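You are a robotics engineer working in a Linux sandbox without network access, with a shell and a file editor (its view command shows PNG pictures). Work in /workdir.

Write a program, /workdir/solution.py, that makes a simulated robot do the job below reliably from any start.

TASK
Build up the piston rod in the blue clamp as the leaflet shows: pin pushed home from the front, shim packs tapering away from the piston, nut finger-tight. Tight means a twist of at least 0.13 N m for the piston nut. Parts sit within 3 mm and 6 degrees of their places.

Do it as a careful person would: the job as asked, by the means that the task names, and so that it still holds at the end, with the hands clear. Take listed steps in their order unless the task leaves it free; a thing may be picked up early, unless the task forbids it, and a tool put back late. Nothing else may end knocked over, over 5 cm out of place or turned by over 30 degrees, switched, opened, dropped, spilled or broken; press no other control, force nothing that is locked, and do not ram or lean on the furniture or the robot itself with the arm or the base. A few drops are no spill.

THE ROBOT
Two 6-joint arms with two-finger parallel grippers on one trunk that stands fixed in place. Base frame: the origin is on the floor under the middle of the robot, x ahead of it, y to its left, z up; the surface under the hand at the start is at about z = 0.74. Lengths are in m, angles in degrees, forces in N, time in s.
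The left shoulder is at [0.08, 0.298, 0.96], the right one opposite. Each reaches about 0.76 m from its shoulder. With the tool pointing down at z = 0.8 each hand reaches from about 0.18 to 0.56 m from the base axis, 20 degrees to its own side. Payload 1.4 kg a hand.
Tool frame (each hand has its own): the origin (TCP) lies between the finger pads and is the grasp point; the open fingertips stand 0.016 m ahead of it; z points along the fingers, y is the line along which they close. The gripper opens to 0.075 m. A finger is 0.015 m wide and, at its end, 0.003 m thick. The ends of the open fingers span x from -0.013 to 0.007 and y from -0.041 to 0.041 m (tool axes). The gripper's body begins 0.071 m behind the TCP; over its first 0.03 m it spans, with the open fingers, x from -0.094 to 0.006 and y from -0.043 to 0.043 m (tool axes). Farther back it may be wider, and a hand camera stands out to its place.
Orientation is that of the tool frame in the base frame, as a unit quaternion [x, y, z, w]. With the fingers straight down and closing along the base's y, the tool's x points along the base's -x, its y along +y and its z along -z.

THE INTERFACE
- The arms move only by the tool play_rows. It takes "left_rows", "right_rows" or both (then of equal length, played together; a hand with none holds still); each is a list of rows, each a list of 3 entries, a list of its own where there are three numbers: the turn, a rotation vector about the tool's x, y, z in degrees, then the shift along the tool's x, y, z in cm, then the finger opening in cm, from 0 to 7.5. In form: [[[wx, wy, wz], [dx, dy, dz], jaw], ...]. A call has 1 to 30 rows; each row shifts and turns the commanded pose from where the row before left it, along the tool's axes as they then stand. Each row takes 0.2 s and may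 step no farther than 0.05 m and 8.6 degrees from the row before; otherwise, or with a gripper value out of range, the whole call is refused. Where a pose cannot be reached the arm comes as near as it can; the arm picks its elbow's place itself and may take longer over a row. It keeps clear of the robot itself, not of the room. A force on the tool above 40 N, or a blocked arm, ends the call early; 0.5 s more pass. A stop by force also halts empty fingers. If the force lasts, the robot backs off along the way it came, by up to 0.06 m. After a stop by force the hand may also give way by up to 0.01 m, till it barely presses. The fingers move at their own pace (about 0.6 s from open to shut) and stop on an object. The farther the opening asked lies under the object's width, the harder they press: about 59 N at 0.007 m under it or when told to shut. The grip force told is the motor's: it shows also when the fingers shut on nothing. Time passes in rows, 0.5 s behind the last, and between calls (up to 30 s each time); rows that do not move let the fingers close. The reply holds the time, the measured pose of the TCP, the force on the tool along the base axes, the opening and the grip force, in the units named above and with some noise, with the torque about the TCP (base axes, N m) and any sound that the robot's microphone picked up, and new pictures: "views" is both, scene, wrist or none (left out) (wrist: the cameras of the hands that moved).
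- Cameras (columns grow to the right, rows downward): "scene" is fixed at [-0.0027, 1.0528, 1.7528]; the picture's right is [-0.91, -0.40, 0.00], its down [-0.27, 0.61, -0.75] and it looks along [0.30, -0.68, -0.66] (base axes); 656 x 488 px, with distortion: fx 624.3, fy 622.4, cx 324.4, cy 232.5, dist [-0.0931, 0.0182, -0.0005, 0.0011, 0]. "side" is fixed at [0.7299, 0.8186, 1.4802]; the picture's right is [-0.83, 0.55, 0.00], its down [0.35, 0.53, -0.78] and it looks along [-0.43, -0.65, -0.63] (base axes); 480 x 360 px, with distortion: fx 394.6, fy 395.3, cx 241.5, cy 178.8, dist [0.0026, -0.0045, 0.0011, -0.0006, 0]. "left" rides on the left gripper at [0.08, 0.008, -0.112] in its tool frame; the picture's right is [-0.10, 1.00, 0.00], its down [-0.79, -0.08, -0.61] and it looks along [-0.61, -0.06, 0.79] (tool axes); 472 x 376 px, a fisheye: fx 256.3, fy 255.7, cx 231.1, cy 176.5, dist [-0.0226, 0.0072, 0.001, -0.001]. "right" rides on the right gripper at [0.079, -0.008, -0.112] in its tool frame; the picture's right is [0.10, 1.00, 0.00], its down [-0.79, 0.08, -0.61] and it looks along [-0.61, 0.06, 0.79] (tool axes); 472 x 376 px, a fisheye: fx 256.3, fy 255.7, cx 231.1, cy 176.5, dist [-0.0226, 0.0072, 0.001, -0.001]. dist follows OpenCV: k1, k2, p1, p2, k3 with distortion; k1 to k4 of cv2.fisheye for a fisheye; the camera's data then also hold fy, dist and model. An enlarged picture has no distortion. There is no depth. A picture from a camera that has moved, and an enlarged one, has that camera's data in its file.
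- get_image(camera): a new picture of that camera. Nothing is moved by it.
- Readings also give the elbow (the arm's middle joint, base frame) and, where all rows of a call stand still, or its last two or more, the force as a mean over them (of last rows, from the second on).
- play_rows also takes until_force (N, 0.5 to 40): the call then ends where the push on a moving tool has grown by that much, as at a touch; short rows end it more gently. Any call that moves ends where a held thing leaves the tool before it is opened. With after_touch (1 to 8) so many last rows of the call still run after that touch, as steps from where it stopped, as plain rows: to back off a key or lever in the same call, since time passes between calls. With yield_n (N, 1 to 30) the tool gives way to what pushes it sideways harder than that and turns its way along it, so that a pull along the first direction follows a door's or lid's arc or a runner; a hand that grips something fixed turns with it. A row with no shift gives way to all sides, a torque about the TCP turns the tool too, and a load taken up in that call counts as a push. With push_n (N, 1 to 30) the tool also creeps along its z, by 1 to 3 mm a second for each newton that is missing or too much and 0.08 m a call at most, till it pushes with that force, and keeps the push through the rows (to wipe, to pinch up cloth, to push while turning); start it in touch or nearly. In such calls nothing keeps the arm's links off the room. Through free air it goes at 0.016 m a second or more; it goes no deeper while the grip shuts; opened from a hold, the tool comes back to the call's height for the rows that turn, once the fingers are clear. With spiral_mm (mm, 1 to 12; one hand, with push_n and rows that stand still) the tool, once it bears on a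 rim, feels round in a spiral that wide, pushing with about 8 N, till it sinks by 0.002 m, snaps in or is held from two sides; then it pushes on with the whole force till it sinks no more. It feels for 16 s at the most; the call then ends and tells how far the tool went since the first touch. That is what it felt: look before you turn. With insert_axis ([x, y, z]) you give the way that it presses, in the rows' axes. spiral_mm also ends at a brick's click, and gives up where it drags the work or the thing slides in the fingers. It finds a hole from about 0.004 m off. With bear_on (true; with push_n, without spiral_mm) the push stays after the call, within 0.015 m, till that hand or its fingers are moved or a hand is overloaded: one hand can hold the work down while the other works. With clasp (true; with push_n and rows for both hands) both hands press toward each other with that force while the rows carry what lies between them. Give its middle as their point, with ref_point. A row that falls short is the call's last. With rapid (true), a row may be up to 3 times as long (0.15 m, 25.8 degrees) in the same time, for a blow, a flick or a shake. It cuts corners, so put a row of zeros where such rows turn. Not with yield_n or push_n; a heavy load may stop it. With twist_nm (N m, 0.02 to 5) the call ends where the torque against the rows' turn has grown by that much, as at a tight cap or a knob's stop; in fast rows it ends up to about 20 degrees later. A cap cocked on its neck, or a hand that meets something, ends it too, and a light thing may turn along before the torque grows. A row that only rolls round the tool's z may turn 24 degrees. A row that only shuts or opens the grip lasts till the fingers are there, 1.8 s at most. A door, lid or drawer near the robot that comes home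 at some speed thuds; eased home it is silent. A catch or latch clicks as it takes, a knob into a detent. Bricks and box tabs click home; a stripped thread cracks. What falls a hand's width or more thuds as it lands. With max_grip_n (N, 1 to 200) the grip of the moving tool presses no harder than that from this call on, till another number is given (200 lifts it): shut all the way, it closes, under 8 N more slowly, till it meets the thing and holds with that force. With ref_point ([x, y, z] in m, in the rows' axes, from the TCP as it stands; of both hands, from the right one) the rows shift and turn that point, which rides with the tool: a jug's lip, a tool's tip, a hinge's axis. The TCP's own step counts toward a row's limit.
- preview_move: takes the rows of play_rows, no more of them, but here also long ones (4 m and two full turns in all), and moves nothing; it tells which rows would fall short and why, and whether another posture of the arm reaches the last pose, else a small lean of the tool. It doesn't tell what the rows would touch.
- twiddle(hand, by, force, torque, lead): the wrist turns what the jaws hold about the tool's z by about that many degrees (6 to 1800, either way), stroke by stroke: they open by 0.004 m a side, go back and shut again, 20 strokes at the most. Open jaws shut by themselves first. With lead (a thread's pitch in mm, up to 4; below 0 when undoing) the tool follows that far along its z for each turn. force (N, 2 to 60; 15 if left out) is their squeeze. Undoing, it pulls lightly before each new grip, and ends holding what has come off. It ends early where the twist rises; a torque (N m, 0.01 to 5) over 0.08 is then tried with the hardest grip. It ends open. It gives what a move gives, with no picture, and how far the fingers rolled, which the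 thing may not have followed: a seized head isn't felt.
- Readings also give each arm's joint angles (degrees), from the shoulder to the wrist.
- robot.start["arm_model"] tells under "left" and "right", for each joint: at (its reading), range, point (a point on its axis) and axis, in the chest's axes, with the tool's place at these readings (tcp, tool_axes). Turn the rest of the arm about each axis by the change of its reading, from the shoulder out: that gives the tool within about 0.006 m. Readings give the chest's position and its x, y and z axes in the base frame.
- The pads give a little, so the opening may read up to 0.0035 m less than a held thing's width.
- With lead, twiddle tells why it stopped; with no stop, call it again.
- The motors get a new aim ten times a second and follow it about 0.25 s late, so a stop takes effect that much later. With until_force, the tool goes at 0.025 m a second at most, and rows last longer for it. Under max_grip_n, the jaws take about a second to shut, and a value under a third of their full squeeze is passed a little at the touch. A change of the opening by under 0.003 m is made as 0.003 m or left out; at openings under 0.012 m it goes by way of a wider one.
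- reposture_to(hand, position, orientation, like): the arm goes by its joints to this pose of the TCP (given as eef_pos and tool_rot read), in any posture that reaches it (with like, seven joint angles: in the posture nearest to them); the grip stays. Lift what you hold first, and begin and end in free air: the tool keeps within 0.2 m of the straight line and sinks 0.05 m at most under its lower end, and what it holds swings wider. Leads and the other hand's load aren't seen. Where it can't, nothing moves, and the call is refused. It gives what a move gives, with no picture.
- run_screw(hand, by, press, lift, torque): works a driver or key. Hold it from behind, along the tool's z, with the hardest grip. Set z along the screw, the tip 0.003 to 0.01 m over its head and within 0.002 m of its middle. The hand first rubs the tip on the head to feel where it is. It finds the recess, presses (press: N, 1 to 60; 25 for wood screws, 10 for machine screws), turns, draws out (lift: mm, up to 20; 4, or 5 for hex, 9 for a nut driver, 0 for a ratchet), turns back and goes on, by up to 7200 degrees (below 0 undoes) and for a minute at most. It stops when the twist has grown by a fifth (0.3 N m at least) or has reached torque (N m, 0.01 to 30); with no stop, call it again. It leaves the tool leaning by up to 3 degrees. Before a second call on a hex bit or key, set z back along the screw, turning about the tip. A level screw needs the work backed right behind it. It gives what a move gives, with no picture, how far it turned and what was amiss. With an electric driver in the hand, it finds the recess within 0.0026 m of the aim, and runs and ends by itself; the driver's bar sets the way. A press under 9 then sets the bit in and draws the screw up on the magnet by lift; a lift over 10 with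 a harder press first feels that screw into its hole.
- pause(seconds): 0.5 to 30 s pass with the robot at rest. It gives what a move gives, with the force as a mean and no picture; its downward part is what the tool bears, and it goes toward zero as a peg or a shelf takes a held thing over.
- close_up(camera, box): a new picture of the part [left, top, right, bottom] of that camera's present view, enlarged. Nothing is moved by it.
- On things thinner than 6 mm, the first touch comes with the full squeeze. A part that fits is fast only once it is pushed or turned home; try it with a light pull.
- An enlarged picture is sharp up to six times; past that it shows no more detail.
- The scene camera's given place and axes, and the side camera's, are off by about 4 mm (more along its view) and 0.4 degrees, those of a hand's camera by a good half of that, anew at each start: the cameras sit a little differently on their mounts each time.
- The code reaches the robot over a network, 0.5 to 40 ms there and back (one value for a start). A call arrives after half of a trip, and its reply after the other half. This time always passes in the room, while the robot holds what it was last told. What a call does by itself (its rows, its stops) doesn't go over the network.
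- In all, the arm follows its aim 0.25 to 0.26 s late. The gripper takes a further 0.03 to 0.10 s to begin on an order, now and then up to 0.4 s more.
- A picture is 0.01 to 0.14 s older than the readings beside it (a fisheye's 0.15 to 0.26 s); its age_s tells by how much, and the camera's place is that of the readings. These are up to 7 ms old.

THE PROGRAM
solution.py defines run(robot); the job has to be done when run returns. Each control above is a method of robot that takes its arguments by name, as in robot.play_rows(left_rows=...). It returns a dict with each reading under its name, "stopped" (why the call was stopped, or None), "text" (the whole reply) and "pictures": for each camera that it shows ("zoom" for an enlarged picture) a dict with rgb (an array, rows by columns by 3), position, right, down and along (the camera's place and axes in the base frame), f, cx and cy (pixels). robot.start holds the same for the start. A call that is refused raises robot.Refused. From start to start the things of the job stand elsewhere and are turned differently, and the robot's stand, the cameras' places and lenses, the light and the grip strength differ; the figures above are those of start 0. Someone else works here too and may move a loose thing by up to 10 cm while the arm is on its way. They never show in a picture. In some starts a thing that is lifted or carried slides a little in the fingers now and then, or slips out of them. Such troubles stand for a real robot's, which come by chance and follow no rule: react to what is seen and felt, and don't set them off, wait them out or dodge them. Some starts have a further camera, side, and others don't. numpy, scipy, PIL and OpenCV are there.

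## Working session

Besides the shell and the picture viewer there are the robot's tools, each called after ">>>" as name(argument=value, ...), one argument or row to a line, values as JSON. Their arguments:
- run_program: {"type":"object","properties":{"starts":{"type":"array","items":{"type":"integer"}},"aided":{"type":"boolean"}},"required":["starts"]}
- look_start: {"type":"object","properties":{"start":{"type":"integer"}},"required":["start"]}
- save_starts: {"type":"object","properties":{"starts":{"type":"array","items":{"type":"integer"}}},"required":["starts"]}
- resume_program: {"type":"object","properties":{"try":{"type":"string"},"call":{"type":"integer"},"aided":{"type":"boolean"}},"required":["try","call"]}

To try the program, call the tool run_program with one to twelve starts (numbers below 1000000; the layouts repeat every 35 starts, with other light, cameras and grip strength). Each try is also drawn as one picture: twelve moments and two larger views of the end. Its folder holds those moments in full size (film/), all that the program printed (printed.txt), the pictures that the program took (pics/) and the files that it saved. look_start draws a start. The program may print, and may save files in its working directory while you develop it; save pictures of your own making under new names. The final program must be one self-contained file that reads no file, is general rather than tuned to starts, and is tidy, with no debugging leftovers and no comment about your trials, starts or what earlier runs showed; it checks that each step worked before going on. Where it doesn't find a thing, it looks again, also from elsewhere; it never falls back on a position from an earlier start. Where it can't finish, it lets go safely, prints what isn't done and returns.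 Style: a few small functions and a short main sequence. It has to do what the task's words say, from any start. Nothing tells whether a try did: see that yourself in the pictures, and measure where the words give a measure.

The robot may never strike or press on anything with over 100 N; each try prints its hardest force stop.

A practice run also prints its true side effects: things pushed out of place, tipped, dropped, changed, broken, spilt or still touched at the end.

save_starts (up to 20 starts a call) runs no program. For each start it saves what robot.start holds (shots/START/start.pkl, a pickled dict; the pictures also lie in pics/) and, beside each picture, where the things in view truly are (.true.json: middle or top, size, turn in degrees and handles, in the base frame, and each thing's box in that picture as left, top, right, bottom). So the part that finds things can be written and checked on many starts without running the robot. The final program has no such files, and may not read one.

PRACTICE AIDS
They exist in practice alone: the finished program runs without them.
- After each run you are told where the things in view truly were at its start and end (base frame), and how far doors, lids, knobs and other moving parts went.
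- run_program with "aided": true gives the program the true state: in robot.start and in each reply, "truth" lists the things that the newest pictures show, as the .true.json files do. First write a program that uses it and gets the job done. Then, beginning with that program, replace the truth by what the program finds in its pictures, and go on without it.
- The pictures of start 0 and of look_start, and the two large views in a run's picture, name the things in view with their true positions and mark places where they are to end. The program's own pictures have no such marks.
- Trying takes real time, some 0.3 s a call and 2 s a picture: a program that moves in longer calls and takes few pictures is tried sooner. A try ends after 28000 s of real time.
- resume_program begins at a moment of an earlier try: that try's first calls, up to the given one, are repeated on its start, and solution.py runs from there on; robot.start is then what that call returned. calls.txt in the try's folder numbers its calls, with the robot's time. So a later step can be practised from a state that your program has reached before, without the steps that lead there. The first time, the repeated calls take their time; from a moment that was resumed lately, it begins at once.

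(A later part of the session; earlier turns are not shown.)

>>> run_program(
  starts=[1,3,8,9,25,27,29,32],
  aided=true,
)

```text
start 1: the program ran to its end; ended at 1977 s after 1263 calls; force stops 0; side effects: none; picture: runs/038_start1/film.png
truly, at the start (base frame, m): eyed piston rod middle [0.471, 0.256, 0.852], turned -91.0 degrees; clamp pin middle [0.471, 0.155, 0.772], turned -91.0 degrees; bump washer middle [0.421, -0.219, 0.763], turned -84.0 degrees; bump rubber middle [0.403, 0.407, 0.755], turned -39.0 degrees; end cover middle [0.262, 0.028, 0.746], turned -64.0 degrees; seal head middle [0.234, 0.396, 0.751], turned 117.0 degrees; rod seal middle [0.324, -0.117, 0.744], turned -105.0 degrees; seal keeper middle [0.285, -0.305, 0.763], turned -84.0 degrees; top-out spring middle [0.541, -0.049, 0.755], turned -131.0 degrees; spring collar middle [0.329, 0.117, 0.744], turned -11.0 degrees; stop plate middle [0.364, -0.369, 0.764], turned -84.0 degrees; small shim pack middle [0.428, -0.29, 0.763], turned -84.0 degrees; large shim pack middle [0.292, -0.377, 0.763], turned -84.0 degrees; banded piston middle [0.37, 0.209, 0.747], turned -121.0 degrees; large shim pack middle [0.356, -0.298, 0.763], turned -84.0 degrees; medium shim pack middle [0.277, -0.233, 0.763], turned -84.0 degrees
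truly, at the end (base frame, m): eyed piston rod middle [0.43, -0.07, 0.876], turned -90.0 degrees; clamp pin middle [0.419, -0.07, 0.788], turned -90.0 degrees; bump washer middle [0.431, -0.07, 0.932], turned -82.0 degrees; bump rubber middle [0.403, 0.407, 0.755], turned -39.0 degrees; end cover middle [0.262, 0.028, 0.746], turned -64.0 degrees; seal head middle [0.234, 0.396, 0.751], turned 117.0 degrees; rod seal middle [0.324, -0.117, 0.744], turned -105.0 degrees; seal keeper middle [0.285, -0.305, 0.763], turned -84.0 degrees; top-out spring middle [0.541, -0.049, 0.755], turned -131.0 degrees; spring collar middle [0.329, 0.117, 0.744], turned -11.0 degrees; stop plate middle [0.364, -0.369, 0.764], turned -84.0 degrees; small shim pack middle [0.428, -0.29, 0.763], turned -84.0 degrees; large shim pack middle [0.292, -0.377, 0.763], turned -84.0 degrees; banded piston middle [0.37, 0.209, 0.747], turned -121.0 degrees; large shim pack middle [0.356, -0.298, 0.763], turned -84.0 degrees; medium shim pack middle [0.277, -0.233, 0.763], turned -84.0 degrees

start 3: the program ran to its end; ended at 1893 s after 1576 calls; force stops 0; side effects: vr bright medium on the floor; picture: runs/038_start3/film.png
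truly, at the start (base frame, m): eyed piston rod middle [0.494, 0.343, 0.852], turned -77.0 degrees; clamp pin middle [0.517, 0.246, 0.772], turned -77.0 degrees; bump washer middle [0.575, -0.139, 0.763], turned -96.0 degrees; bump rubber middle [0.333, -0.079, 0.755], turned 69.0 degrees; end cover middle [0.492, 0.139, 0.746], turned -72.0 degrees; seal head middle [0.322, 0.117, 0.751], turned 56.0 degrees; rod seal middle [0.337, 0.047, 0.744], turned -3.0 degrees; seal keeper middle [0.425, -0.196, 0.763], turned -96.0 degrees; top-out spring middle [0.608, 0.239, 0.755], turned -88.0 degrees; spring collar middle [0.32, 0.313, 0.744], turned 179.0 degrees; stop plate middle [0.489, -0.275, 0.764], turned -96.0 degrees; small shim pack middle [0.568, -0.211, 0.763], turned -96.0 degrees; large shim pack middle [0.417, -0.267, 0.763], turned -96.0 degrees; banded piston middle [0.385, 0.276, 0.747], turned 91.0 degrees; large shim pack middle [0.496, -0.203, 0.763], turned -96.0 degrees; medium shim pack middle [0.432, -0.124, 0.763], turned -96.0 degrees
truly, at the end (base frame, m): eyed piston rod middle [0.48, 0.03, 0.876], turned -90.0 degrees; clamp pin middle [0.469, 0.03, 0.788], turned -90.0 degrees; bump washer middle [0.48, 0.03, 0.811], turned -75.0 degrees; bump rubber middle [0.333, -0.079, 0.755], turned 69.0 degrees; end cover middle [0.573, 0.138, 0.746], turned -71.0 degrees; seal head middle [0.48, 0.03, 0.824], turned -132.0 degrees; rod seal middle [0.337, 0.047, 0.744], turned -3.0 degrees; seal keeper middle [0.43, -0.187, 0.763], turned -93.0 degrees; top-out spring middle [0.608, 0.239, 0.755], turned -88.0 degrees; spring collar middle [0.32, 0.313, 0.744], turned 179.0 degrees; stop plate middle [0.498, -0.263, 0.764], turned -93.0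 degrees; small shim pack middle [0.556, -0.186, 0.751], turned -143.0 degrees; large shim pack middle [0.426, -0.259, 0.763], turned -93.0 degrees; banded piston middle [0.48, 0.029, 0.941], turned 123.0 degrees; large shim pack middle [0.502, -0.191, 0.763], turned -93.0 degrees; medium shim pack middle [2.49, -0.645, 0.014], turned 2.0 degrees

start 8: the program ran to its end; ended at 1622 s after 1182 calls; force stops 0; side effects: vr piston is still touched; picture: runs/038_start8/film.png
truly, at the start (base frame, m): eyed piston rod middle [0.496, 0.342, 0.852], turned -61.0 degrees; clamp pin middle [0.546, 0.255, 0.772], turned -61.0 degrees; bump washer middle [0.527, -0.239, 0.763], turned -81.0 degrees; bump rubber middle [0.436, 0.107, 0.755], turned -157.0 degrees; end cover middle [0.372, -0.074, 0.746], turned 87.0 degrees; seal head middle [0.316, 0.047, 0.751], turned -107.0 degrees; rod seal middle [0.598, -0.15, 0.744], turned 13.0 degrees; seal keeper middle [0.397, -0.334, 0.763], turned -81.0 degrees; top-out spring middle [0.627, -0.065, 0.755], turned -112.0 degrees; spring collar middle [0.273, 0.422, 0.744], turned 126.0 degrees; stop plate middle [0.48, -0.393, 0.764], turned -81.0 degrees; small shim pack middle [0.539, -0.31, 0.763], turned -81.0 degrees; large shim pack middle [0.409, -0.405, 0.763], turned -81.0 degrees; banded piston middle [0.34, 0.145, 0.747], turned 71.0 degrees; large shim pack middle [0.468, -0.322, 0.763], turned -81.0 degrees; medium shim pack middle [0.385, -0.263, 0.763], turned -81.0 degrees
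truly, at the end (base frame, m): eyed piston rod middle [0.48, -0.02, 0.876], turned -90.0 degrees; clamp pin middle [0.468, -0.021, 0.788], turned -90.0 degrees; bump washer middle [0.527, -0.239, 0.763], turned -81.0 degrees; bump rubber middle [0.436, 0.107, 0.755], turned -157.0 degrees; end cover middle [0.372, -0.074, 0.746], turned 87.0 degrees; seal head middle [0.48, -0.02, 0.821], turned -79.0 degrees; rod seal middle [0.48, -0.02, 0.832], turned -17.0 degrees; seal keeper middle [0.397, -0.334, 0.763], turned -81.0 degrees; top-out spring middle [0.627, -0.065, 0.755], turned -112.0 degrees; spring collar middle [0.273, 0.422, 0.744], turned 126.0 degrees; stop plate middle [0.48, -0.393, 0.764], turned -81.0 degrees; small shim pack middle [0.539, -0.31, 0.763], turned -81.0 degrees; large shim pack middle [0.48, -0.02, 0.935], turned -130.0 degrees; banded piston middle [0.105, 0.027, 0.147], turned -83.0 degrees; large shim pack middle [0.468, -0.322, 0.763], turned -81.0 degrees; medium shim pack middle [0.385, -0.263, 0.763], turned -81.0 degrees

start 9: the program ran to its end; ended at 1060 s after 890 calls; force stops 0; side effects: none; picture: runs/038_start9/film.png
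truly, at the start (base frame, m): eyed piston rod middle [0.447, 0.324, 0.852], turned -100.0 degrees; clamp pin middle [0.43, 0.225, 0.772], turned -100.0 degrees; bump washer middle [0.545, -0.182, 0.763], turned -97.0 degrees; bump rubber middle [0.276, 0.237, 0.755], turned 73.0 degrees; end cover middle [0.56, 0.025, 0.746], turned -115.0 degrees; seal head middle [0.482, 0.474, 0.751], turned -50.0 degrees; rod seal middle [0.324, 0.362, 0.744], turned -47.0 degrees; seal keeper middle [0.393, -0.236, 0.763], turned -97.0 degrees; top-out spring middle [0.361, 0.017, 0.755], turned 89.0 degrees; spring collar middle [0.226, 0.093, 0.744], turned 54.0 degrees; stop plate middle [0.456, -0.316, 0.764], turned -97.0 degrees; small shim pack middle [0.536, -0.254, 0.763], turned -97.0 degrees; large shim pack middle [0.384, -0.307, 0.763], turned -97.0 degrees; banded piston middle [0.297, 0.146, 0.747], turned 106.0 degrees; large shim pack middle [0.464, -0.245, 0.763], turned -97.0 degrees; medium shim pack middle [0.402, -0.165, 0.763], turned -97.0 degrees
truly, at the end (base frame, m): eyed piston rod middle [0.43, 0.03, 0.876], turned -90.0 degrees; clamp pin middle [0.419, 0.03, 0.788], turned -89.0 degrees; bump washer middle [0.43, 0.03, 0.811], turned -33.0 degrees; bump rubber middle [0.276, 0.237, 0.755], turned 73.0 degrees; end cover middle [0.43, 0.03, 0.819], turned 27.0 degrees; seal head middle [0.43, 0.03, 0.836], turned -27.0 degrees; rod seal middle [0.324, 0.362, 0.744], turned -47.0 degrees; seal keeper middle [0.393, -0.236, 0.763], turned -97.0 degrees; top-out spring middle [0.361, 0.017, 0.755], turned 89.0 degrees; spring collar middle [0.226, 0.093, 0.744], turned 54.0 degrees; stop plate middle [0.43, 0.03, 0.936], turned -62.0 degrees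; small shim pack middle [0.43, 0.03, 0.939], turned -65.0 degrees; large shim pack middle [0.384, -0.307, 0.763], turned -97.0 degrees; banded piston middle [0.297, 0.146, 0.747], turned 106.0 degrees; large shim pack middle [0.464, -0.245, 0.763], turned -97.0 degrees; medium shim pack middle [0.402, -0.164, 0.763], turned -97.0 degrees

start 25: the program ran to its end; ended at 1565 s after 906 calls; force stops 0; side effects: vr spring is still touched; picture: runs/038_start25/film.png
truly, at the start (base frame, m): eyed piston rod middle [0.551, 0.404, 0.852], turned -76.0 degrees; clamp pin middle [0.576, 0.308, 0.772], turned -76.0 degrees; bump washer middle [0.504, -0.105, 0.763], turned -114.0 degrees; bump rubber middle [0.523, 0.601, 0.755], turned 153.0 degrees; end cover middle [0.626, 0.018, 0.746], turned 166.0 degrees; seal head middle [0.373, 0.197, 0.751], turned -117.0 degrees; rod seal middle [0.353, 0.44, 0.744], turned 163.0 degrees; seal keeper middle [0.343, -0.113, 0.763], turned -114.0 degrees; top-out spring middle [0.369, 0.045, 0.755], turned -6.0 degrees; spring collar middle [0.456, 0.524, 0.744], turned 23.0 degrees; stop plate middle [0.38, -0.207, 0.764], turned -114.0 degrees; small shim pack middle [0.475, -0.171, 0.763], turned -114.0 degrees; large shim pack middle [0.314, -0.178, 0.763], turned -114.0 degrees; banded piston middle [0.437, 0.316, 0.747], turned -170.0 degrees; large shim pack middle [0.409, -0.142, 0.763], turned -114.0 degrees; medium shim pack middle [0.372, -0.047, 0.763], turned -114.0 degrees
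truly, at the end (base frame, m): eyed piston rod middle [0.48, 0.13, 0.876], turned -90.0 degrees; clamp pin middle [0.469, 0.13, 0.788], turned -90.0 degrees; bump washer middle [0.48, 0.13, 0.812], turned 45.0 degrees; bump rubber middle [0.523, 0.601, 0.755], turned 153.0 degrees; end cover middle [0.626, 0.018, 0.746], turned 166.0 degrees; seal head middle [0.373, 0.197, 0.751], turned -117.0 degrees; rod seal middle [0.353, 0.44, 0.744], turned 163.0 degrees; seal keeper middle [0.343, -0.112, 0.763], turned -114.0 degrees; top-out spring middle [-0.009, 0.125, 0.151], turned -112.0 degrees; spring collar middle [0.456, 0.524, 0.744], turned 23.0 degrees; stop plate middle [0.38, -0.207, 0.764], turned -114.0 degrees; small shim pack middle [0.475, -0.171, 0.763], turned -114.0 degrees; large shim pack middle [0.314, -0.178, 0.763], turned -114.0 degrees; banded piston middle [0.437, 0.316, 0.747], turned -170.0 degrees; large shim pack middle [0.409, -0.142, 0.763], turned -114.0 degrees; medium shim pack middle [0.372, -0.047, 0.763], turned -114.0 degrees

start 27: the program ran to its end; ended at 1396 s after 1101 calls; force stops 0; side effects: none; picture: runs/038_start27/film.png
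truly, at the start (base frame, m): eyed piston rod middle [0.585, 0.377, 0.852], turned -106.0 degrees; clamp pin middle [0.559, 0.281, 0.772], turned -106.0 degrees; bump washer middle [0.6, -0.179, 0.763], turned -113.0 degrees; bump rubber middle [0.3, 0.416, 0.755], turned 109.0 degrees; end cover middle [0.3, -0.113, 0.746], turned -33.0 degrees; seal head middle [0.437, 0.19, 0.751], turned -4.0 degrees; rod seal middle [0.349, 0.103, 0.744], turned -18.0 degrees; seal keeper middle [0.44, -0.19, 0.763], turned -113.0 degrees; top-out spring middle [0.326, 0.487, 0.755], turned 60.0 degrees; spring collar middle [0.307, 0.162, 0.744], turned 58.0 degrees; stop plate middle [0.478, -0.284, 0.764], turned -113.0 degrees; small shim pack middle [0.572, -0.245, 0.763], turned -113.0 degrees; large shim pack middle [0.412, -0.256, 0.763], turned -113.0 degrees; banded piston middle [0.331, 0.243, 0.747], turned -120.0 degrees; large shim pack middle [0.506, -0.218, 0.763], turned -113.0 degrees; medium shim pack middle [0.467, -0.124, 0.763], turned -113.0 degrees
truly, at the end (base frame, m): eyed piston rod middle [0.48, 0.03, 0.876], turned -90.0 degrees; clamp pin middle [0.468, 0.03, 0.788], turned -89.0 degrees; bump washer middle [0.601, -0.18, 0.763], turned -113.0 degrees; bump rubber middle [0.48, 0.031, 0.825], turned -114.0 degrees; end cover middle [0.48, 0.03, 0.846], turned -5.0 degrees; seal head middle [0.437, 0.19, 0.751], turned -4.0 degrees; rod seal middle [0.349, 0.103, 0.744], turned -18.0 degrees; seal keeper middle [0.384, 0.058, 0.756], turned -21.0 degrees; top-out spring middle [0.326, 0.487, 0.755], turned 60.0 degrees; spring collar middle [0.307, 0.162, 0.744], turned 58.0 degrees; stop plate middle [0.479, -0.285, 0.764], turned -113.0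 degrees; small shim pack middle [0.573, -0.246, 0.763], turned -113.0 degrees; large shim pack middle [0.48, 0.03, 0.935], turned -73.0 degrees; banded piston middle [0.331, 0.243, 0.747], turned -120.0 degrees; large shim pack middle [0.463, -0.214, 0.751], turned -169.0 degrees; medium shim pack middle [0.468, -0.124, 0.763], turned -113.0 degrees

start 29: the program ran to its end; ended at 1138 s after 971 calls; force stops 0; side effects: none; picture: runs/038_start29/film.png
truly, at the start (base frame, m): eyed piston rod middle [0.594, 0.456, 0.852], turned -98.0 degrees; clamp pin middle [0.582, 0.357, 0.772], turned -98.0 degrees; bump washer middle [0.555, 0.007, 0.763], turned -83.0 degrees; bump rubber middle [0.441, 0.49, 0.755], turned -92.0 degrees; end cover middle [0.331, 0.561, 0.746], turned -161.0 degrees; seal head middle [0.413, 0.264, 0.751], turned 135.0 degrees; rod seal middle [0.484, 0.302, 0.744], turned 23.0 degrees; seal keeper middle [0.422, -0.083, 0.763], turned -83.0 degrees; top-out spring middle [0.61, 0.204, 0.755], turned 76.0 degrees; spring collar middle [0.332, 0.479, 0.744], turned 119.0 degrees; stop plate middle [0.502, -0.145, 0.764], turned -83.0 degrees; small shim pack middle [0.564, -0.064, 0.763], turned -83.0 degrees; large shim pack middle [0.431, -0.154, 0.763], turned -83.0 degrees; banded piston middle [0.344, 0.365, 0.747], turned -97.0 degrees; large shim pack middle [0.493, -0.074, 0.763], turned -83.0 degrees; medium shim pack middle [0.412, -0.012, 0.763], turned -83.0 degrees
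truly, at the end (base frame, m): eyed piston rod middle [0.53, 0.13, 0.876], turned -90.0 degrees; clamp pin middle [0.519, 0.13, 0.788], turned -90.0 degrees; bump washer middle [0.555, 0.007, 0.763], turned -83.0 degrees; bump rubber middle [0.408, 0.419, 0.755], turned -92.0 degrees; end cover middle [0.53, 0.13, 0.816], turned 133.0 degrees; seal head middle [0.413, 0.264, 0.751], turned 135.0 degrees; rod seal middle [0.484, 0.302, 0.744], turned 23.0 degrees; seal keeper middle [0.422, -0.083, 0.763], turned -83.0 degrees; top-out spring middle [0.61, 0.204, 0.755], turned 76.0 degrees; spring collar middle [0.53, 0.13, 0.826], turned -10.0 degrees; stop plate middle [0.502, -0.145, 0.764], turned -83.0 degrees; small shim pack middle [0.53, 0.13, 0.935], turned 1.0 degrees; large shim pack middle [0.431, -0.154, 0.763], turned -83.0 degrees; banded piston middle [0.344, 0.365, 0.747], turned -97.0 degrees; large shim pack middle [0.53, 0.13, 0.937], turned -63.0 degrees; medium shim pack middle [0.413, -0.012, 0.763], turned -83.0 degrees

start 32: the program ran to its end; ended at 1452 s after 1144 calls; force stops 0; side effects: none; picture: runs/038_start32/film.png
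truly, at the start (base frame, m): eyed piston rod middle [0.438, 0.318, 0.852], turned -69.0 degrees; clamp pin middle [0.475, 0.225, 0.772], turned -69.0 degrees; bump washer middle [0.434, -0.154, 0.763], turned -82.0 degrees; bump rubber middle [0.61, 0.279, 0.755], turned -16.0 degrees; end cover middle [0.248, 0.231, 0.746], turned -21.0 degrees; seal head middle [0.403, 0.463, 0.751], turned -111.0 degrees; rod seal middle [0.522, -0.034, 0.744], turned -55.0 degrees; seal keeper middle [0.302, -0.245, 0.763], turned -82.0 degrees; top-out spring middle [0.336, 0.025, 0.755], turned -6.0 degrees; spring collar middle [0.304, 0.39, 0.744], turned -9.0 degrees; stop plate middle [0.384, -0.306, 0.764], turned -82.0 degrees; small shim pack middle [0.445, -0.225, 0.763], turned -82.0 degrees; large shim pack middle [0.312, -0.316, 0.763], turned -82.0 degrees; banded piston middle [0.32, 0.214, 0.747], turned -86.0 degrees; large shim pack middle [0.373, -0.235, 0.763], turned -82.0 degrees; medium shim pack middle [0.292, -0.174, 0.763], turned -82.0 degrees
truly, at the end (base frame, m): eyed piston rod middle [0.43, 0.03, 0.876], turned -90.0 degrees; clamp pin middle [0.419, 0.03, 0.788], turned -90.0 degrees; bump washer middle [0.434, -0.153, 0.763], turned -82.0 degrees; bump rubber middle [0.61, 0.279, 0.755], turned -16.0 degrees; end cover middle [0.248, 0.231, 0.746], turned -21.0 degrees; seal head middle [0.403, 0.463, 0.751], turned -111.0 degrees; rod seal middle [0.522, -0.034, 0.744], turned -55.0 degrees; seal keeper middle [0.43, 0.03, 0.811], turned 126.0 degrees; top-out spring middle [0.43, 0.029, 0.828], turned -32.0 degrees; spring collar middle [0.304, 0.39, 0.744], turned -9.0 degrees; stop plate middle [0.384, -0.306, 0.764], turned -82.0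 degrees; small shim pack middle [0.43, 0.03, 0.935], turned -129.0 degrees; large shim pack middle [0.43, 0.03, 0.937], turned -141.0 degrees; banded piston middle [0.32, 0.214, 0.747], turned -86.0 degrees; large shim pack middle [0.384, -0.18, 0.751], turned 62.0 degrees; medium shim pack middle [0.43, 0.03, 0.939], turned -28.0 degrees
```

```bash
cd /workdir/runs; for s in 1 3 8 9 25 27 29 32; do echo "--- $s"; grep "^==\|TROUBLE\|DONE\|FAILED\|CRASH\| move\|DROP" 038_start$s/log.txt | awk '/^==/{if($(NF-4)==0){printf "\n%s:", $2$3}; next} /DROP/{printf " drop";next} / move/{printf " mv(%s %s>%s)", substr($2,1,1),$4,$5;next} /TROUBLE/{ if($3!="slipped")printf " [%s %s %s]", $3,$4,$5; else printf " slip";next} /DONE/{printf " DONE";next} {printf " %s", $1}'; echo; done | grep -v "^$"
```

```text
--- 1
rod0: DONE
pin0: drop slip [was not found] [was not found] mv(l -0>-15) DONE
bumpwasher: drop slip [was not found] [was not found] [was not found] FAILED
--- 3
rod0: DONE
pin0: DONE
bumpwasher: drop slip DONE
sealhead: drop slip mv(r 45>-35) mv(r 45>-35) DONE
piston0: drop slip slip DONE
mediumsilver: drop slip mv(r 15>30) [grip missed it] slip [was not found] FAILED
smallsilver: drop slip [grip missed it] slip DONE
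--- 8
rod0: DONE
pin0: DONE
sealhead: drop slip DONE
rodseal: drop slip mv(l 55>-35) DONE
largeblue: drop slip DONE
piston0: drop slip [was not found] [was not found] [was not found] FAILED
--- 9
rod0: DONE
pin0: DONE
bumpwasher: drop slip mv(r 30>0) DONE
endcover: drop slip mv(r -15>15) DONE
sealhead: drop slip mv(l 55>-35) DONE
stopplate: drop slip DONE
smallblue: drop slip DONE
--- 25
rod0: DONE
pin0: DONE
bumpwasher: drop slip DONE
spring0: drop slip [was not found] [was not found] [was not found] FAILED
--- 27
rod0: DONE
pin0: DONE
bumprubber: drop slip mv(l -15>15) [is no longer] mv(l -15>45) DONE
endcover: drop slip DONE
largeblue: drop slip DONE
largesilver: drop slip [grip missed it] DONE
nut0: drop slip DONE
--- 29
rod0: DONE
pin0: DONE
endcover: drop slip DONE
springcollar: drop slip mv(l 45>-35) DONE
smallblue: drop slip mv(r 45>45) DONE
largesilver: drop slip DONE
smallsilver: drop slip mv(r 45>45) DONE
--- 32
rod0: DONE
pin0: DONE
sealkeeper: drop slip DONE
spring0: drop slip mv(l -25>45) DONE
smallblue: drop slip DONE
largeblue: drop slip [is no longer] [grip missed it] DONE
mediumsilver: drop slip DONE
```

```bash
cd /workdir/runs; f(){ awk -v a="$2" -v b="$3" '$0~"^== "a" 0"{p=1} p&&$0~"^(DONE|FAILED) "b{print;exit} p' 038_start$1/log.txt | grep -v "STASH\|hover\|^ mark\|!#\|dropped near" | sed 's/real=[0-9]* cpu=[0-9]*//; s/array//; s/  */ /g' | cut -c1-170; }; f 27 "large silver shims" large; echo; f 27 nut nut | head -20; echo; f 32 "large blue shims" large
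```

```text
== large silver shims 0 #661 t=813 
 plan right lean 45 45 [ 10. 31. 129. -25. -0. 0.] [38. 25. 81. 29. 0. -0.] [ 0.4949 -0.2207 0.7738] [0.4746 0.0259 0.9885]
 sight [ 0.6 0.1 -2.2][-0.3 -0.1 -0.2] 0.93 col 0.7
 sight [-0.4 0. -0.4][-0.1 -0.2 3.5] 0.95 col 0.8
 grip #671 err [-0.1 -0.2 -0.5] rot [ 0.3 -0.5 0.1] F [0. 0.3 0.9] w 0.034 20.8
 DROP at row 2 of 10
TROUBLE it slipped out of the fingers #675 t=829 
== large silver shims 1 #675 t=829 
survey #723 t=872 missing [] {}
 truth [0.48, 0.03, 0.935] 0 [0.934, 0.936]
 truth [0.48, -0.192, 0.751] 180 [0.75, 0.752]
 seek w 0.44 [ 0.4029 -0.2571 0.75 ] 2 score 0.26 (([ 0.3508, -0.2696, 0.8016]), 'tilt 0') #730 t=900 
 seek w 0.00 [ 0.501 -0.2194 0.7603] 2 score 0.20 (([ 0.4971, -0.2285, 0.7658]), 'tilt 86') #737 t=913 
 seek w 0.39 [0.6025 0.3816 0.75 ] 2 score 0.36 (([0.5754, 0.3872, 0.7611]), 'tilt 73') #745 t=925 
 seek w 0.39 [ 0.4742 -0.1924 0.75 ] 2 score 0.76 (([ 0.4701, -0.1946, 0.7602]), 'tilt 2') #751 t=934 
 plan right lean 45 45 [ 14. 27. 135. -28. -0. 0.] [38. 25. 80. 30. 0. -0.] [ 0.4642 -0.196 0.7768] [0.4746 0.0259 0.9943]
 sight [ 6.5 1.4 -11.2][-1.9 -2.2 1.3] 0.64 col 0.8
 sight [-0.3 0.1 -0.3][ 0.3 -0. -2.1] 0.6 col 1.5
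 grip #766 err [ 3.3 0.6 -0.9] rot [ 0.5 -1. -0.1] F [-0.5 -0.2 0.3] w 0.0 0.2
 sight [-1. 0.6 -4.2][ 0.3 -0.9 -1.1] 0.59 col 1.6
 grip #781 err [1.1 0.4 4.2] rot [-0.3 1.7 -0.4] F [1.5 0.7 0.5] w 0.0 10.4
 sight [-0.7 1.2 -2.3][1. 2.3 0.9] 0.17 col 2.3
 grip #792 err [ 7.6 -0.6 2.2] rot [-0.2 -1.6 -0.4] F [-1.4 0.2 2.5] w 0.0 0.9
TROUBLE the grip missed it #794 t=984 
== large silver shims 2 #794 t=984 
survey #842 t=1027 missing [] {}
 truth [0.48, 0.03, 0.935] 0 [0.934, 0.936]
 truth [0.465, -0.2, 0.751] 180 [0.75, 0.752]
 seek w 0.45 [ 0.4041 -0.2583 0.75 ] 2 score 0.21 (([ 0.3397, -0.2652, 0.805 ]), 'tilt 48') #849 t=1055 
 seek w 0.00 [ 0.474 -0.1911 0.7443] 2 score 0.56 (([ 0.4641, -0.1989, 0.7455]), 'tilt 1') #857 t=1071 
 seek w 0.37 [0.52 0.2958 0.75 ] 2 score 0.31 (([0.5301, 0.2938, 0.7536]), 'tilt 43') #863 t=1080 
 seek w 0.37 [0.6037 0.3816 0.75 ] 2 score 0.37 (([0.5829, 0.3872, 0.7523]), 'tilt 64') #870 t=1091 
 seek w 0.35 [ 0.4646 -0.2055 0.75 ] 2 score 0.56 (([ 0.4539, -0.2032, 0.7612]), 'tilt 1') #877 t=1104 
 seek w 0.30 [0.5919 0.2826 0.75 ] 2 score 0.25 (([0.5766, 0.2721, 0.7714]), 'tilt 49') #884 t=1117 
 plan left lean 45 45 [-53. 67. 58. 12. 8. -8.] [-32. 19. 89. 27. 0. -0.] [ 0.4494 -0.1993 0.7782] [0.474 0.0367 0.9948]
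 sight [-6.9 0.2 -3.6][ 0. -2.5 0.1] 0.91 col 4.8
 sight [ 1.3 -2.3 4. ][ 0.1 -0.3 3.1] 0.39 col 2.4
 grip #900 err [ 1.3 -1.6 -5.5] rot [-0.8 -0.4 -0.1] F [-0.1 0.3 0.5] w 0.0297 21.1
 narrow [-0. 1.1 -0.1][-0.1 2.3 -0.2] 0.28 wide [-0.2 1.5 2.4][-1.2 10.9 0.1] 0.4
 in hand [-0. 1.1 -0.1][-0.1 2.3 -0.2] 0.28
 narrow [-0.2 -2. -0.1][0.2 2.2 0.1] 0.26 wide [-0.9 1.6 2.6][-1. 10.9 0.1] 0.36
 in hand [-0.2 -2. -0.1][0.2 2.2 0.1] 0.26
 slid left 0.3 #932 err [ -1.5 1.4 -33.7] rot [-0. 0.3 -0.1] F [-1.2 0.7 0.2] w 0.0295 26.1
 seat [-1.6 -1.7 -2.2][-0.2 -0.3 0.8] 0.92
DONE large silver shims #936 t=1181 

== nut 0 #936 t=1181 
 plan left lean 45 45 [ -1. 28. 143. -34. -16. 17.] [-32. 18. 89. 28. 0. -0.] [0.4248 0.2564 0.7583] [0.4735 0.0371 0.9956]
 sight [ 2.7 1.2 -1.5][ 0.2 -0.5 0.9] 0.84 col 1.0
 sight [-0.6 -0.3 -0.3][ 0.1 -0.2 -0.1] 0.9 col 1.9
 grip #948 err [-0.9 0.6 -0.5] rot [-0. 0.6 -0.2] F [-0.7 -1.1 0. ] w 0.0163 20.7
 DROP at row 6 of 12
TROUBLE it slipped out of the fingers #951 t=1198 
== nut 1 #951 t=1198 
survey #999 t=1241 missing ['seal keeper'] {}
 seek w 0.50 [0.4718 0.1807 0.75 ] 2 score 0.83 (([0.4754, 0.1773, 0.7472]), 'tilt 1') #1005 t=1264 
survey #1053 t=1322 missing ['seal keeper'] {}
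 seek w 0.50 [0.4718 0.1807 0.75 ] 2 score 0.81 (([0.4753, 0.1776, 0.7481]), 'tilt 1') #1059 t=1350 
 plan left lean 25 25 [-15. 39. 106. 10. -5. 11.] [-32. 41. 46. 68. -0. -0.] [0.473 0.1788 0.7633] [0.4764 0.0353 0.997 ]
 sight [-1.8 1.9 -5.2][ 0.7 -0.4 -0.5] 0.93 col 1.2
 sight [1.5 0.8 0.1][-0. -0.3 -0.3] 0.79 col 1.1
 grip #1076 err [ 1.4 -0.5 1.6] rot [ 0.2 -0.1 0.2] F [0.8 0.3 0. ] w 0.0163 20.3
 in hand [ 1.1 -0.9 1. ][-0.7 -0.3 0.3] 1.0
 in hand [ 0.2 -0.2 0.2][-0.1 0.1 0.1] 0.93
 slid left 0.2 #1096 err [-0.4 -0.8 -4.8] rot [ 0.3 -0.3 -0.1] F [1.2 0.1 1.8] w 0.0163 21.0
 seat [ 0.6 -0.6 -0.7][-0.1 -0.4 -1.9] 0.94

== large blue shims 0 #639 t=776 
 plan left lean 45 45 [-68. 77. 37. 21. 0. -0.] [-36. 10. 101. 24. -0. 0.] [ 0.3069 -0.3166 0.7737] [0.4271 0.0335 0.9883]
 sight [-0.5 4.5 5.1][-0.1 -1.1 -0.9] 0.96 col 1.2
 sight [-1. -1.2 0.1][ 0. -0.1 -2. ] 0.96 col 1.6
 grip #659 err [-1.2 1.4 -3.6] rot [-0. 0. 0.1] F [ 0.8 -2.6 0.5] w 0.0338 24.5
 DROP at row 5 of 13
TROUBLE it slipped out of the fingers #663 t=806 
== large blue shims 1 #663 t=806 
survey #711 t=852 missing [] {'large silver shims': [0.362, -0.195, 0.762]}
 truth [0.378, -0.204, 0.751] 0 [0.75, 0.752]
 truth [0.376, -0.187, 0.753] 174 [0.749, 0.757]
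 seek w 0.53 [ 0.3717 -0.2139 0.75 ] 2 score 0.62 (([ 0.374 , -0.2081, 0.7493]), 'tilt 1') #717 t=875 
 seek w 0.00 [ 0.3117 -0.3195 0.7681] 2 score 0.06 (([ 0.3063, -0.3256, 0.747 ]), 'tilt 48') #724 t=888 
 seek w 0.18 [ 0.4323 -0.1018 0.75 ] 2 score 0.12 (([ 0.4352, -0.1205, 0.7594]), 'tilt 81') #731 t=900 
 seek w 0.17 [0.4041 0.03 0.75 ] 2 score 0.13 (([0.3787, 0.0045, 0.7982]), 'tilt 0') #738 t=912 
 seek w 0.13 [0.4443 0.1885 0.75 ] 2 score 0.25 (([0.4188, 0.1862, 0.821 ]), 'tilt 69') #745 t=924 
 seek w 0.12 [0.4544 0.321 0.75 ] 2 score 0.20 (([0.4056, 0.3187, 0.8015]), 'tilt 1') #753 t=939 
 plan right lean 25 25 [ 21. 24. 130. 11. -20. 52.] [41. 39. 49. 67. 0. -0.] [ 0.3718 -0.2066 0.7679] [0.4303 0.0259 0.9961]
 sight [-11.8 1.4 9. ][-5.5 -1.8 -2.8] 0.49 col 1.4
TROUBLE it is no longer where it was #757 t=950 
== large blue shims 2 #757 t=950 
survey #805 t=993 missing [] {}
 truth [0.378, -0.204, 0.751] 0 [0.75, 0.752]
 truth [0.376, -0.187, 0.753] 174 [0.749, 0.757]
 seek w 0.53 [ 0.3717 -0.2151 0.75 ] 2 score 0.61 (([ 0.3735, -0.2087, 0.7494]), 'tilt 1') #811 t=1016 
 seek w 0.19 [0.4065 0.0288 0.75 ] 2 score 0.16 (([0.3938, 0.0303, 0.7867]), 'tilt 75') #818 t=1028 
 seek w 0.15 [ 0.4311 -0.1042 0.75 ] 2 score 0.13 (([ 0.4358, -0.1195, 0.7581]), 'tilt 80') #825 t=1040 
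 seek w 0.14 [0.4443 0.1885 0.75 ] 2 score 0.24 (([0.4192, 0.1875, 0.8226]), 'tilt 66') #833 t=1055 
 seek w 0.13 [ 0.3046 -0.329 0.75 ] 2 score 0.13 (([ 0.2694, -0.3303, 0.8202]), 'tilt 82') #839 t=1064 
 seek w 0.12 [0.4544 0.3198 0.75 ] 2 score 0.15 (([0.437 , 0.3161, 0.7505]), 'tilt 19') #847 t=1077 
 plan right lean 25 25 [ 21. 25. 128. 16. -23. 63.] [41. 39. 49. 67. 0. -0.] [ 0.3716 -0.2069 0.7679] [0.4303 0.0259 0.996 ]
 sight [-9. 1.6 6.2][-4. -2.8 -1.4] 0.52 col 1.4
 sight [-1.6 0.9 -1.9][1.2 0.1 0.1] 0.42 col 1.5
 grip #864 err [ 4.8 0.7 -4.3] rot [-0.1 -0.5 0.1] F [-0.6 -0.7 2.2] w 0.0 39.7
 sight [-2.9 -1.5 -2.6][ 2.2 -2.6 1.5] 0.08 col 1.9
 grip #876 err [ 4.7 1.5 -4.2] rot [ 0.4 -0.4 0.3] F [ 0.4 -0.6 1.2] w 0.0 40.2
 sight [-2. -0.9 -2.1][ 3.9 -3.9 -0.4] 0.1 col 1.3
 grip #890 err [ 1.9 1.1 -5.1] rot [ 0.2 -0.4 -0.5] F [-0.5 1.1 1. ] w 0.0106 25.4
TROUBLE the grip missed it #892 t=1128 
== large blue shims 3 #892 t=1128 
survey #940 t=1171 missing [] {}
 truth [0.373, -0.21, 0.751] 0 [0.75, 0.752]
 truth [0.381, -0.188, 0.752] 175 [0.75, 0.755]
 seek w 0.57 [ 0.3645 -0.2175 0.75 ] 2 score 0.63 (([ 0.3684, -0.2132, 0.7484]), 'tilt 1') #946 t=1195 
 seek w 0.17 [0.4053 0.03 0.75 ] 2 score 0.12 (([0.3784, 0.006 , 0.7993]), 'tilt 0') #953 t=1207 
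 seek w 0.16 [ 0.4311 -0.1006 0.75 ] 2 score 0.11 (([ 0.4278, -0.1233, 0.7712]), 'tilt 80') #960 t=1219 
 seek w 0.14 [0.4467 0.1861 0.75 ] 2 score 0.24 (([0.4198, 0.1853, 0.8207]), 'tilt 69') #968 t=1233 
 seek w 0.13 [ 0.3046 -0.3278 0.75 ] 2 score 0.12 (([ 0.2695, -0.33 , 0.8202]), 'tilt 44') #974 t=1242 
 seek w 0.13 [0.4544 0.3198 0.75 ] 2 score 0.20 (([0.4052, 0.319 , 0.8021]), 'tilt 0') #982 t=1255 
 plan right lean 45 45 [ -1. 33. 121. 33. 45. -99.] [41. 17. 90. 27. -0. 0.] [ 0.369 -0.2192 0.7655] [0.4278 0.0236 0.9947]
 sight [ 1.3 0.1 -0.7][-0.3 -0. 1.6] 0.64 col 1.8
 sight [-0.2 -0.2 -0.3][0.1 0. 1.1] 0.59 col 2.3
 grip #996 err [ 0.5 1. -1.1] rot [-0. 0.5 -0.1] F [-0.2 -0.9 1.2] w 0.0338 24.1
 in hand [0. 0.1 0.1][ 0. -0.5 -0.5] 0.93
 in hand [ 0.1 0. -0. ][-0. 0. -0.4] 0.89
 slid left 0.1 #1023 err [ -1. 0.2 -38.6] rot [ 0.3 -0.2 0. ] F [-1.6 -2.2 -0.4] w 0.0338 24.4
 seat [-0.1 -0.2 0.1][ 0.3 -0.1 0. ] 0.89
DONE large blue shims #1027 t=1307 
```

```bash
cd /workdir; wc -l dev/src/*.py; ls runs | tail -5
```

```text
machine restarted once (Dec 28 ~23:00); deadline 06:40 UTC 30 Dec
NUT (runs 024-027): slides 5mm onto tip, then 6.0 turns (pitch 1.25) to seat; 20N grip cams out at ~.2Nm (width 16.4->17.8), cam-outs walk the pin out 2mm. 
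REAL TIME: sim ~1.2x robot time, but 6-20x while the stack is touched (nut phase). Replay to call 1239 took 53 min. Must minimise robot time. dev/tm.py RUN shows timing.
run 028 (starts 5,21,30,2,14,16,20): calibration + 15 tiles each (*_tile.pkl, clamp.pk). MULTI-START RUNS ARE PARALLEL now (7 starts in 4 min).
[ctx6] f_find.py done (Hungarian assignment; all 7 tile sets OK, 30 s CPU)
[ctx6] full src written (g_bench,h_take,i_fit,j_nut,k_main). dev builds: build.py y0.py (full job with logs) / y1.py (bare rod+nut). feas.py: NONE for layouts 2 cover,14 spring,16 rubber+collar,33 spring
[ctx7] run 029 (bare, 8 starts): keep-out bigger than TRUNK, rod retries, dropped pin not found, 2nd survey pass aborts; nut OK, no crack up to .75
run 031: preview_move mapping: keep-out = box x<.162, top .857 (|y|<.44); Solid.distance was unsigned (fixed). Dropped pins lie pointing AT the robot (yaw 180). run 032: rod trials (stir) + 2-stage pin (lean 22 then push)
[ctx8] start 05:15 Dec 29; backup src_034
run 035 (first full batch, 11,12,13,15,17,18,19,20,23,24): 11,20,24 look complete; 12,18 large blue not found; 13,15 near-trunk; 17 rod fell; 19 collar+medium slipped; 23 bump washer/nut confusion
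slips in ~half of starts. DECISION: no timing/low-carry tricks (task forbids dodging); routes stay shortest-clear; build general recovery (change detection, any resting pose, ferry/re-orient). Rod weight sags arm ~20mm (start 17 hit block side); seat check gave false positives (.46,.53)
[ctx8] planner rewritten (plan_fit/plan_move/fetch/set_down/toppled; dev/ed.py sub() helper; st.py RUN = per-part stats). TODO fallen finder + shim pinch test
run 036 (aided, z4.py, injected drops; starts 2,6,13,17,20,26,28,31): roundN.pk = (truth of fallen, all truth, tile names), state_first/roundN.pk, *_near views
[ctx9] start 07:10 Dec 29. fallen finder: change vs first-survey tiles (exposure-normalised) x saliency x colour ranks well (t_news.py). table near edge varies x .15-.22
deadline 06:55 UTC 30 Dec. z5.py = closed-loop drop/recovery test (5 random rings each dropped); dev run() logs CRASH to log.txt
  114 dev/src/a_core.py
  239 dev/src/b_see.py
   73 dev/src/c_shapes.py
  341 dev/src/d_arm.py
  245 dev/src/e_parts.py
   94 dev/src/f_find.py
  143 dev/src/g_bench.py
  192 dev/src/h_take.py
  128 dev/src/i_fit.py
   91 dev/src/j_nut.py
   24 dev/src/k_main.py
 1684 total
038_start29
038_start3
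038_start32
038_start8
038_start9
```

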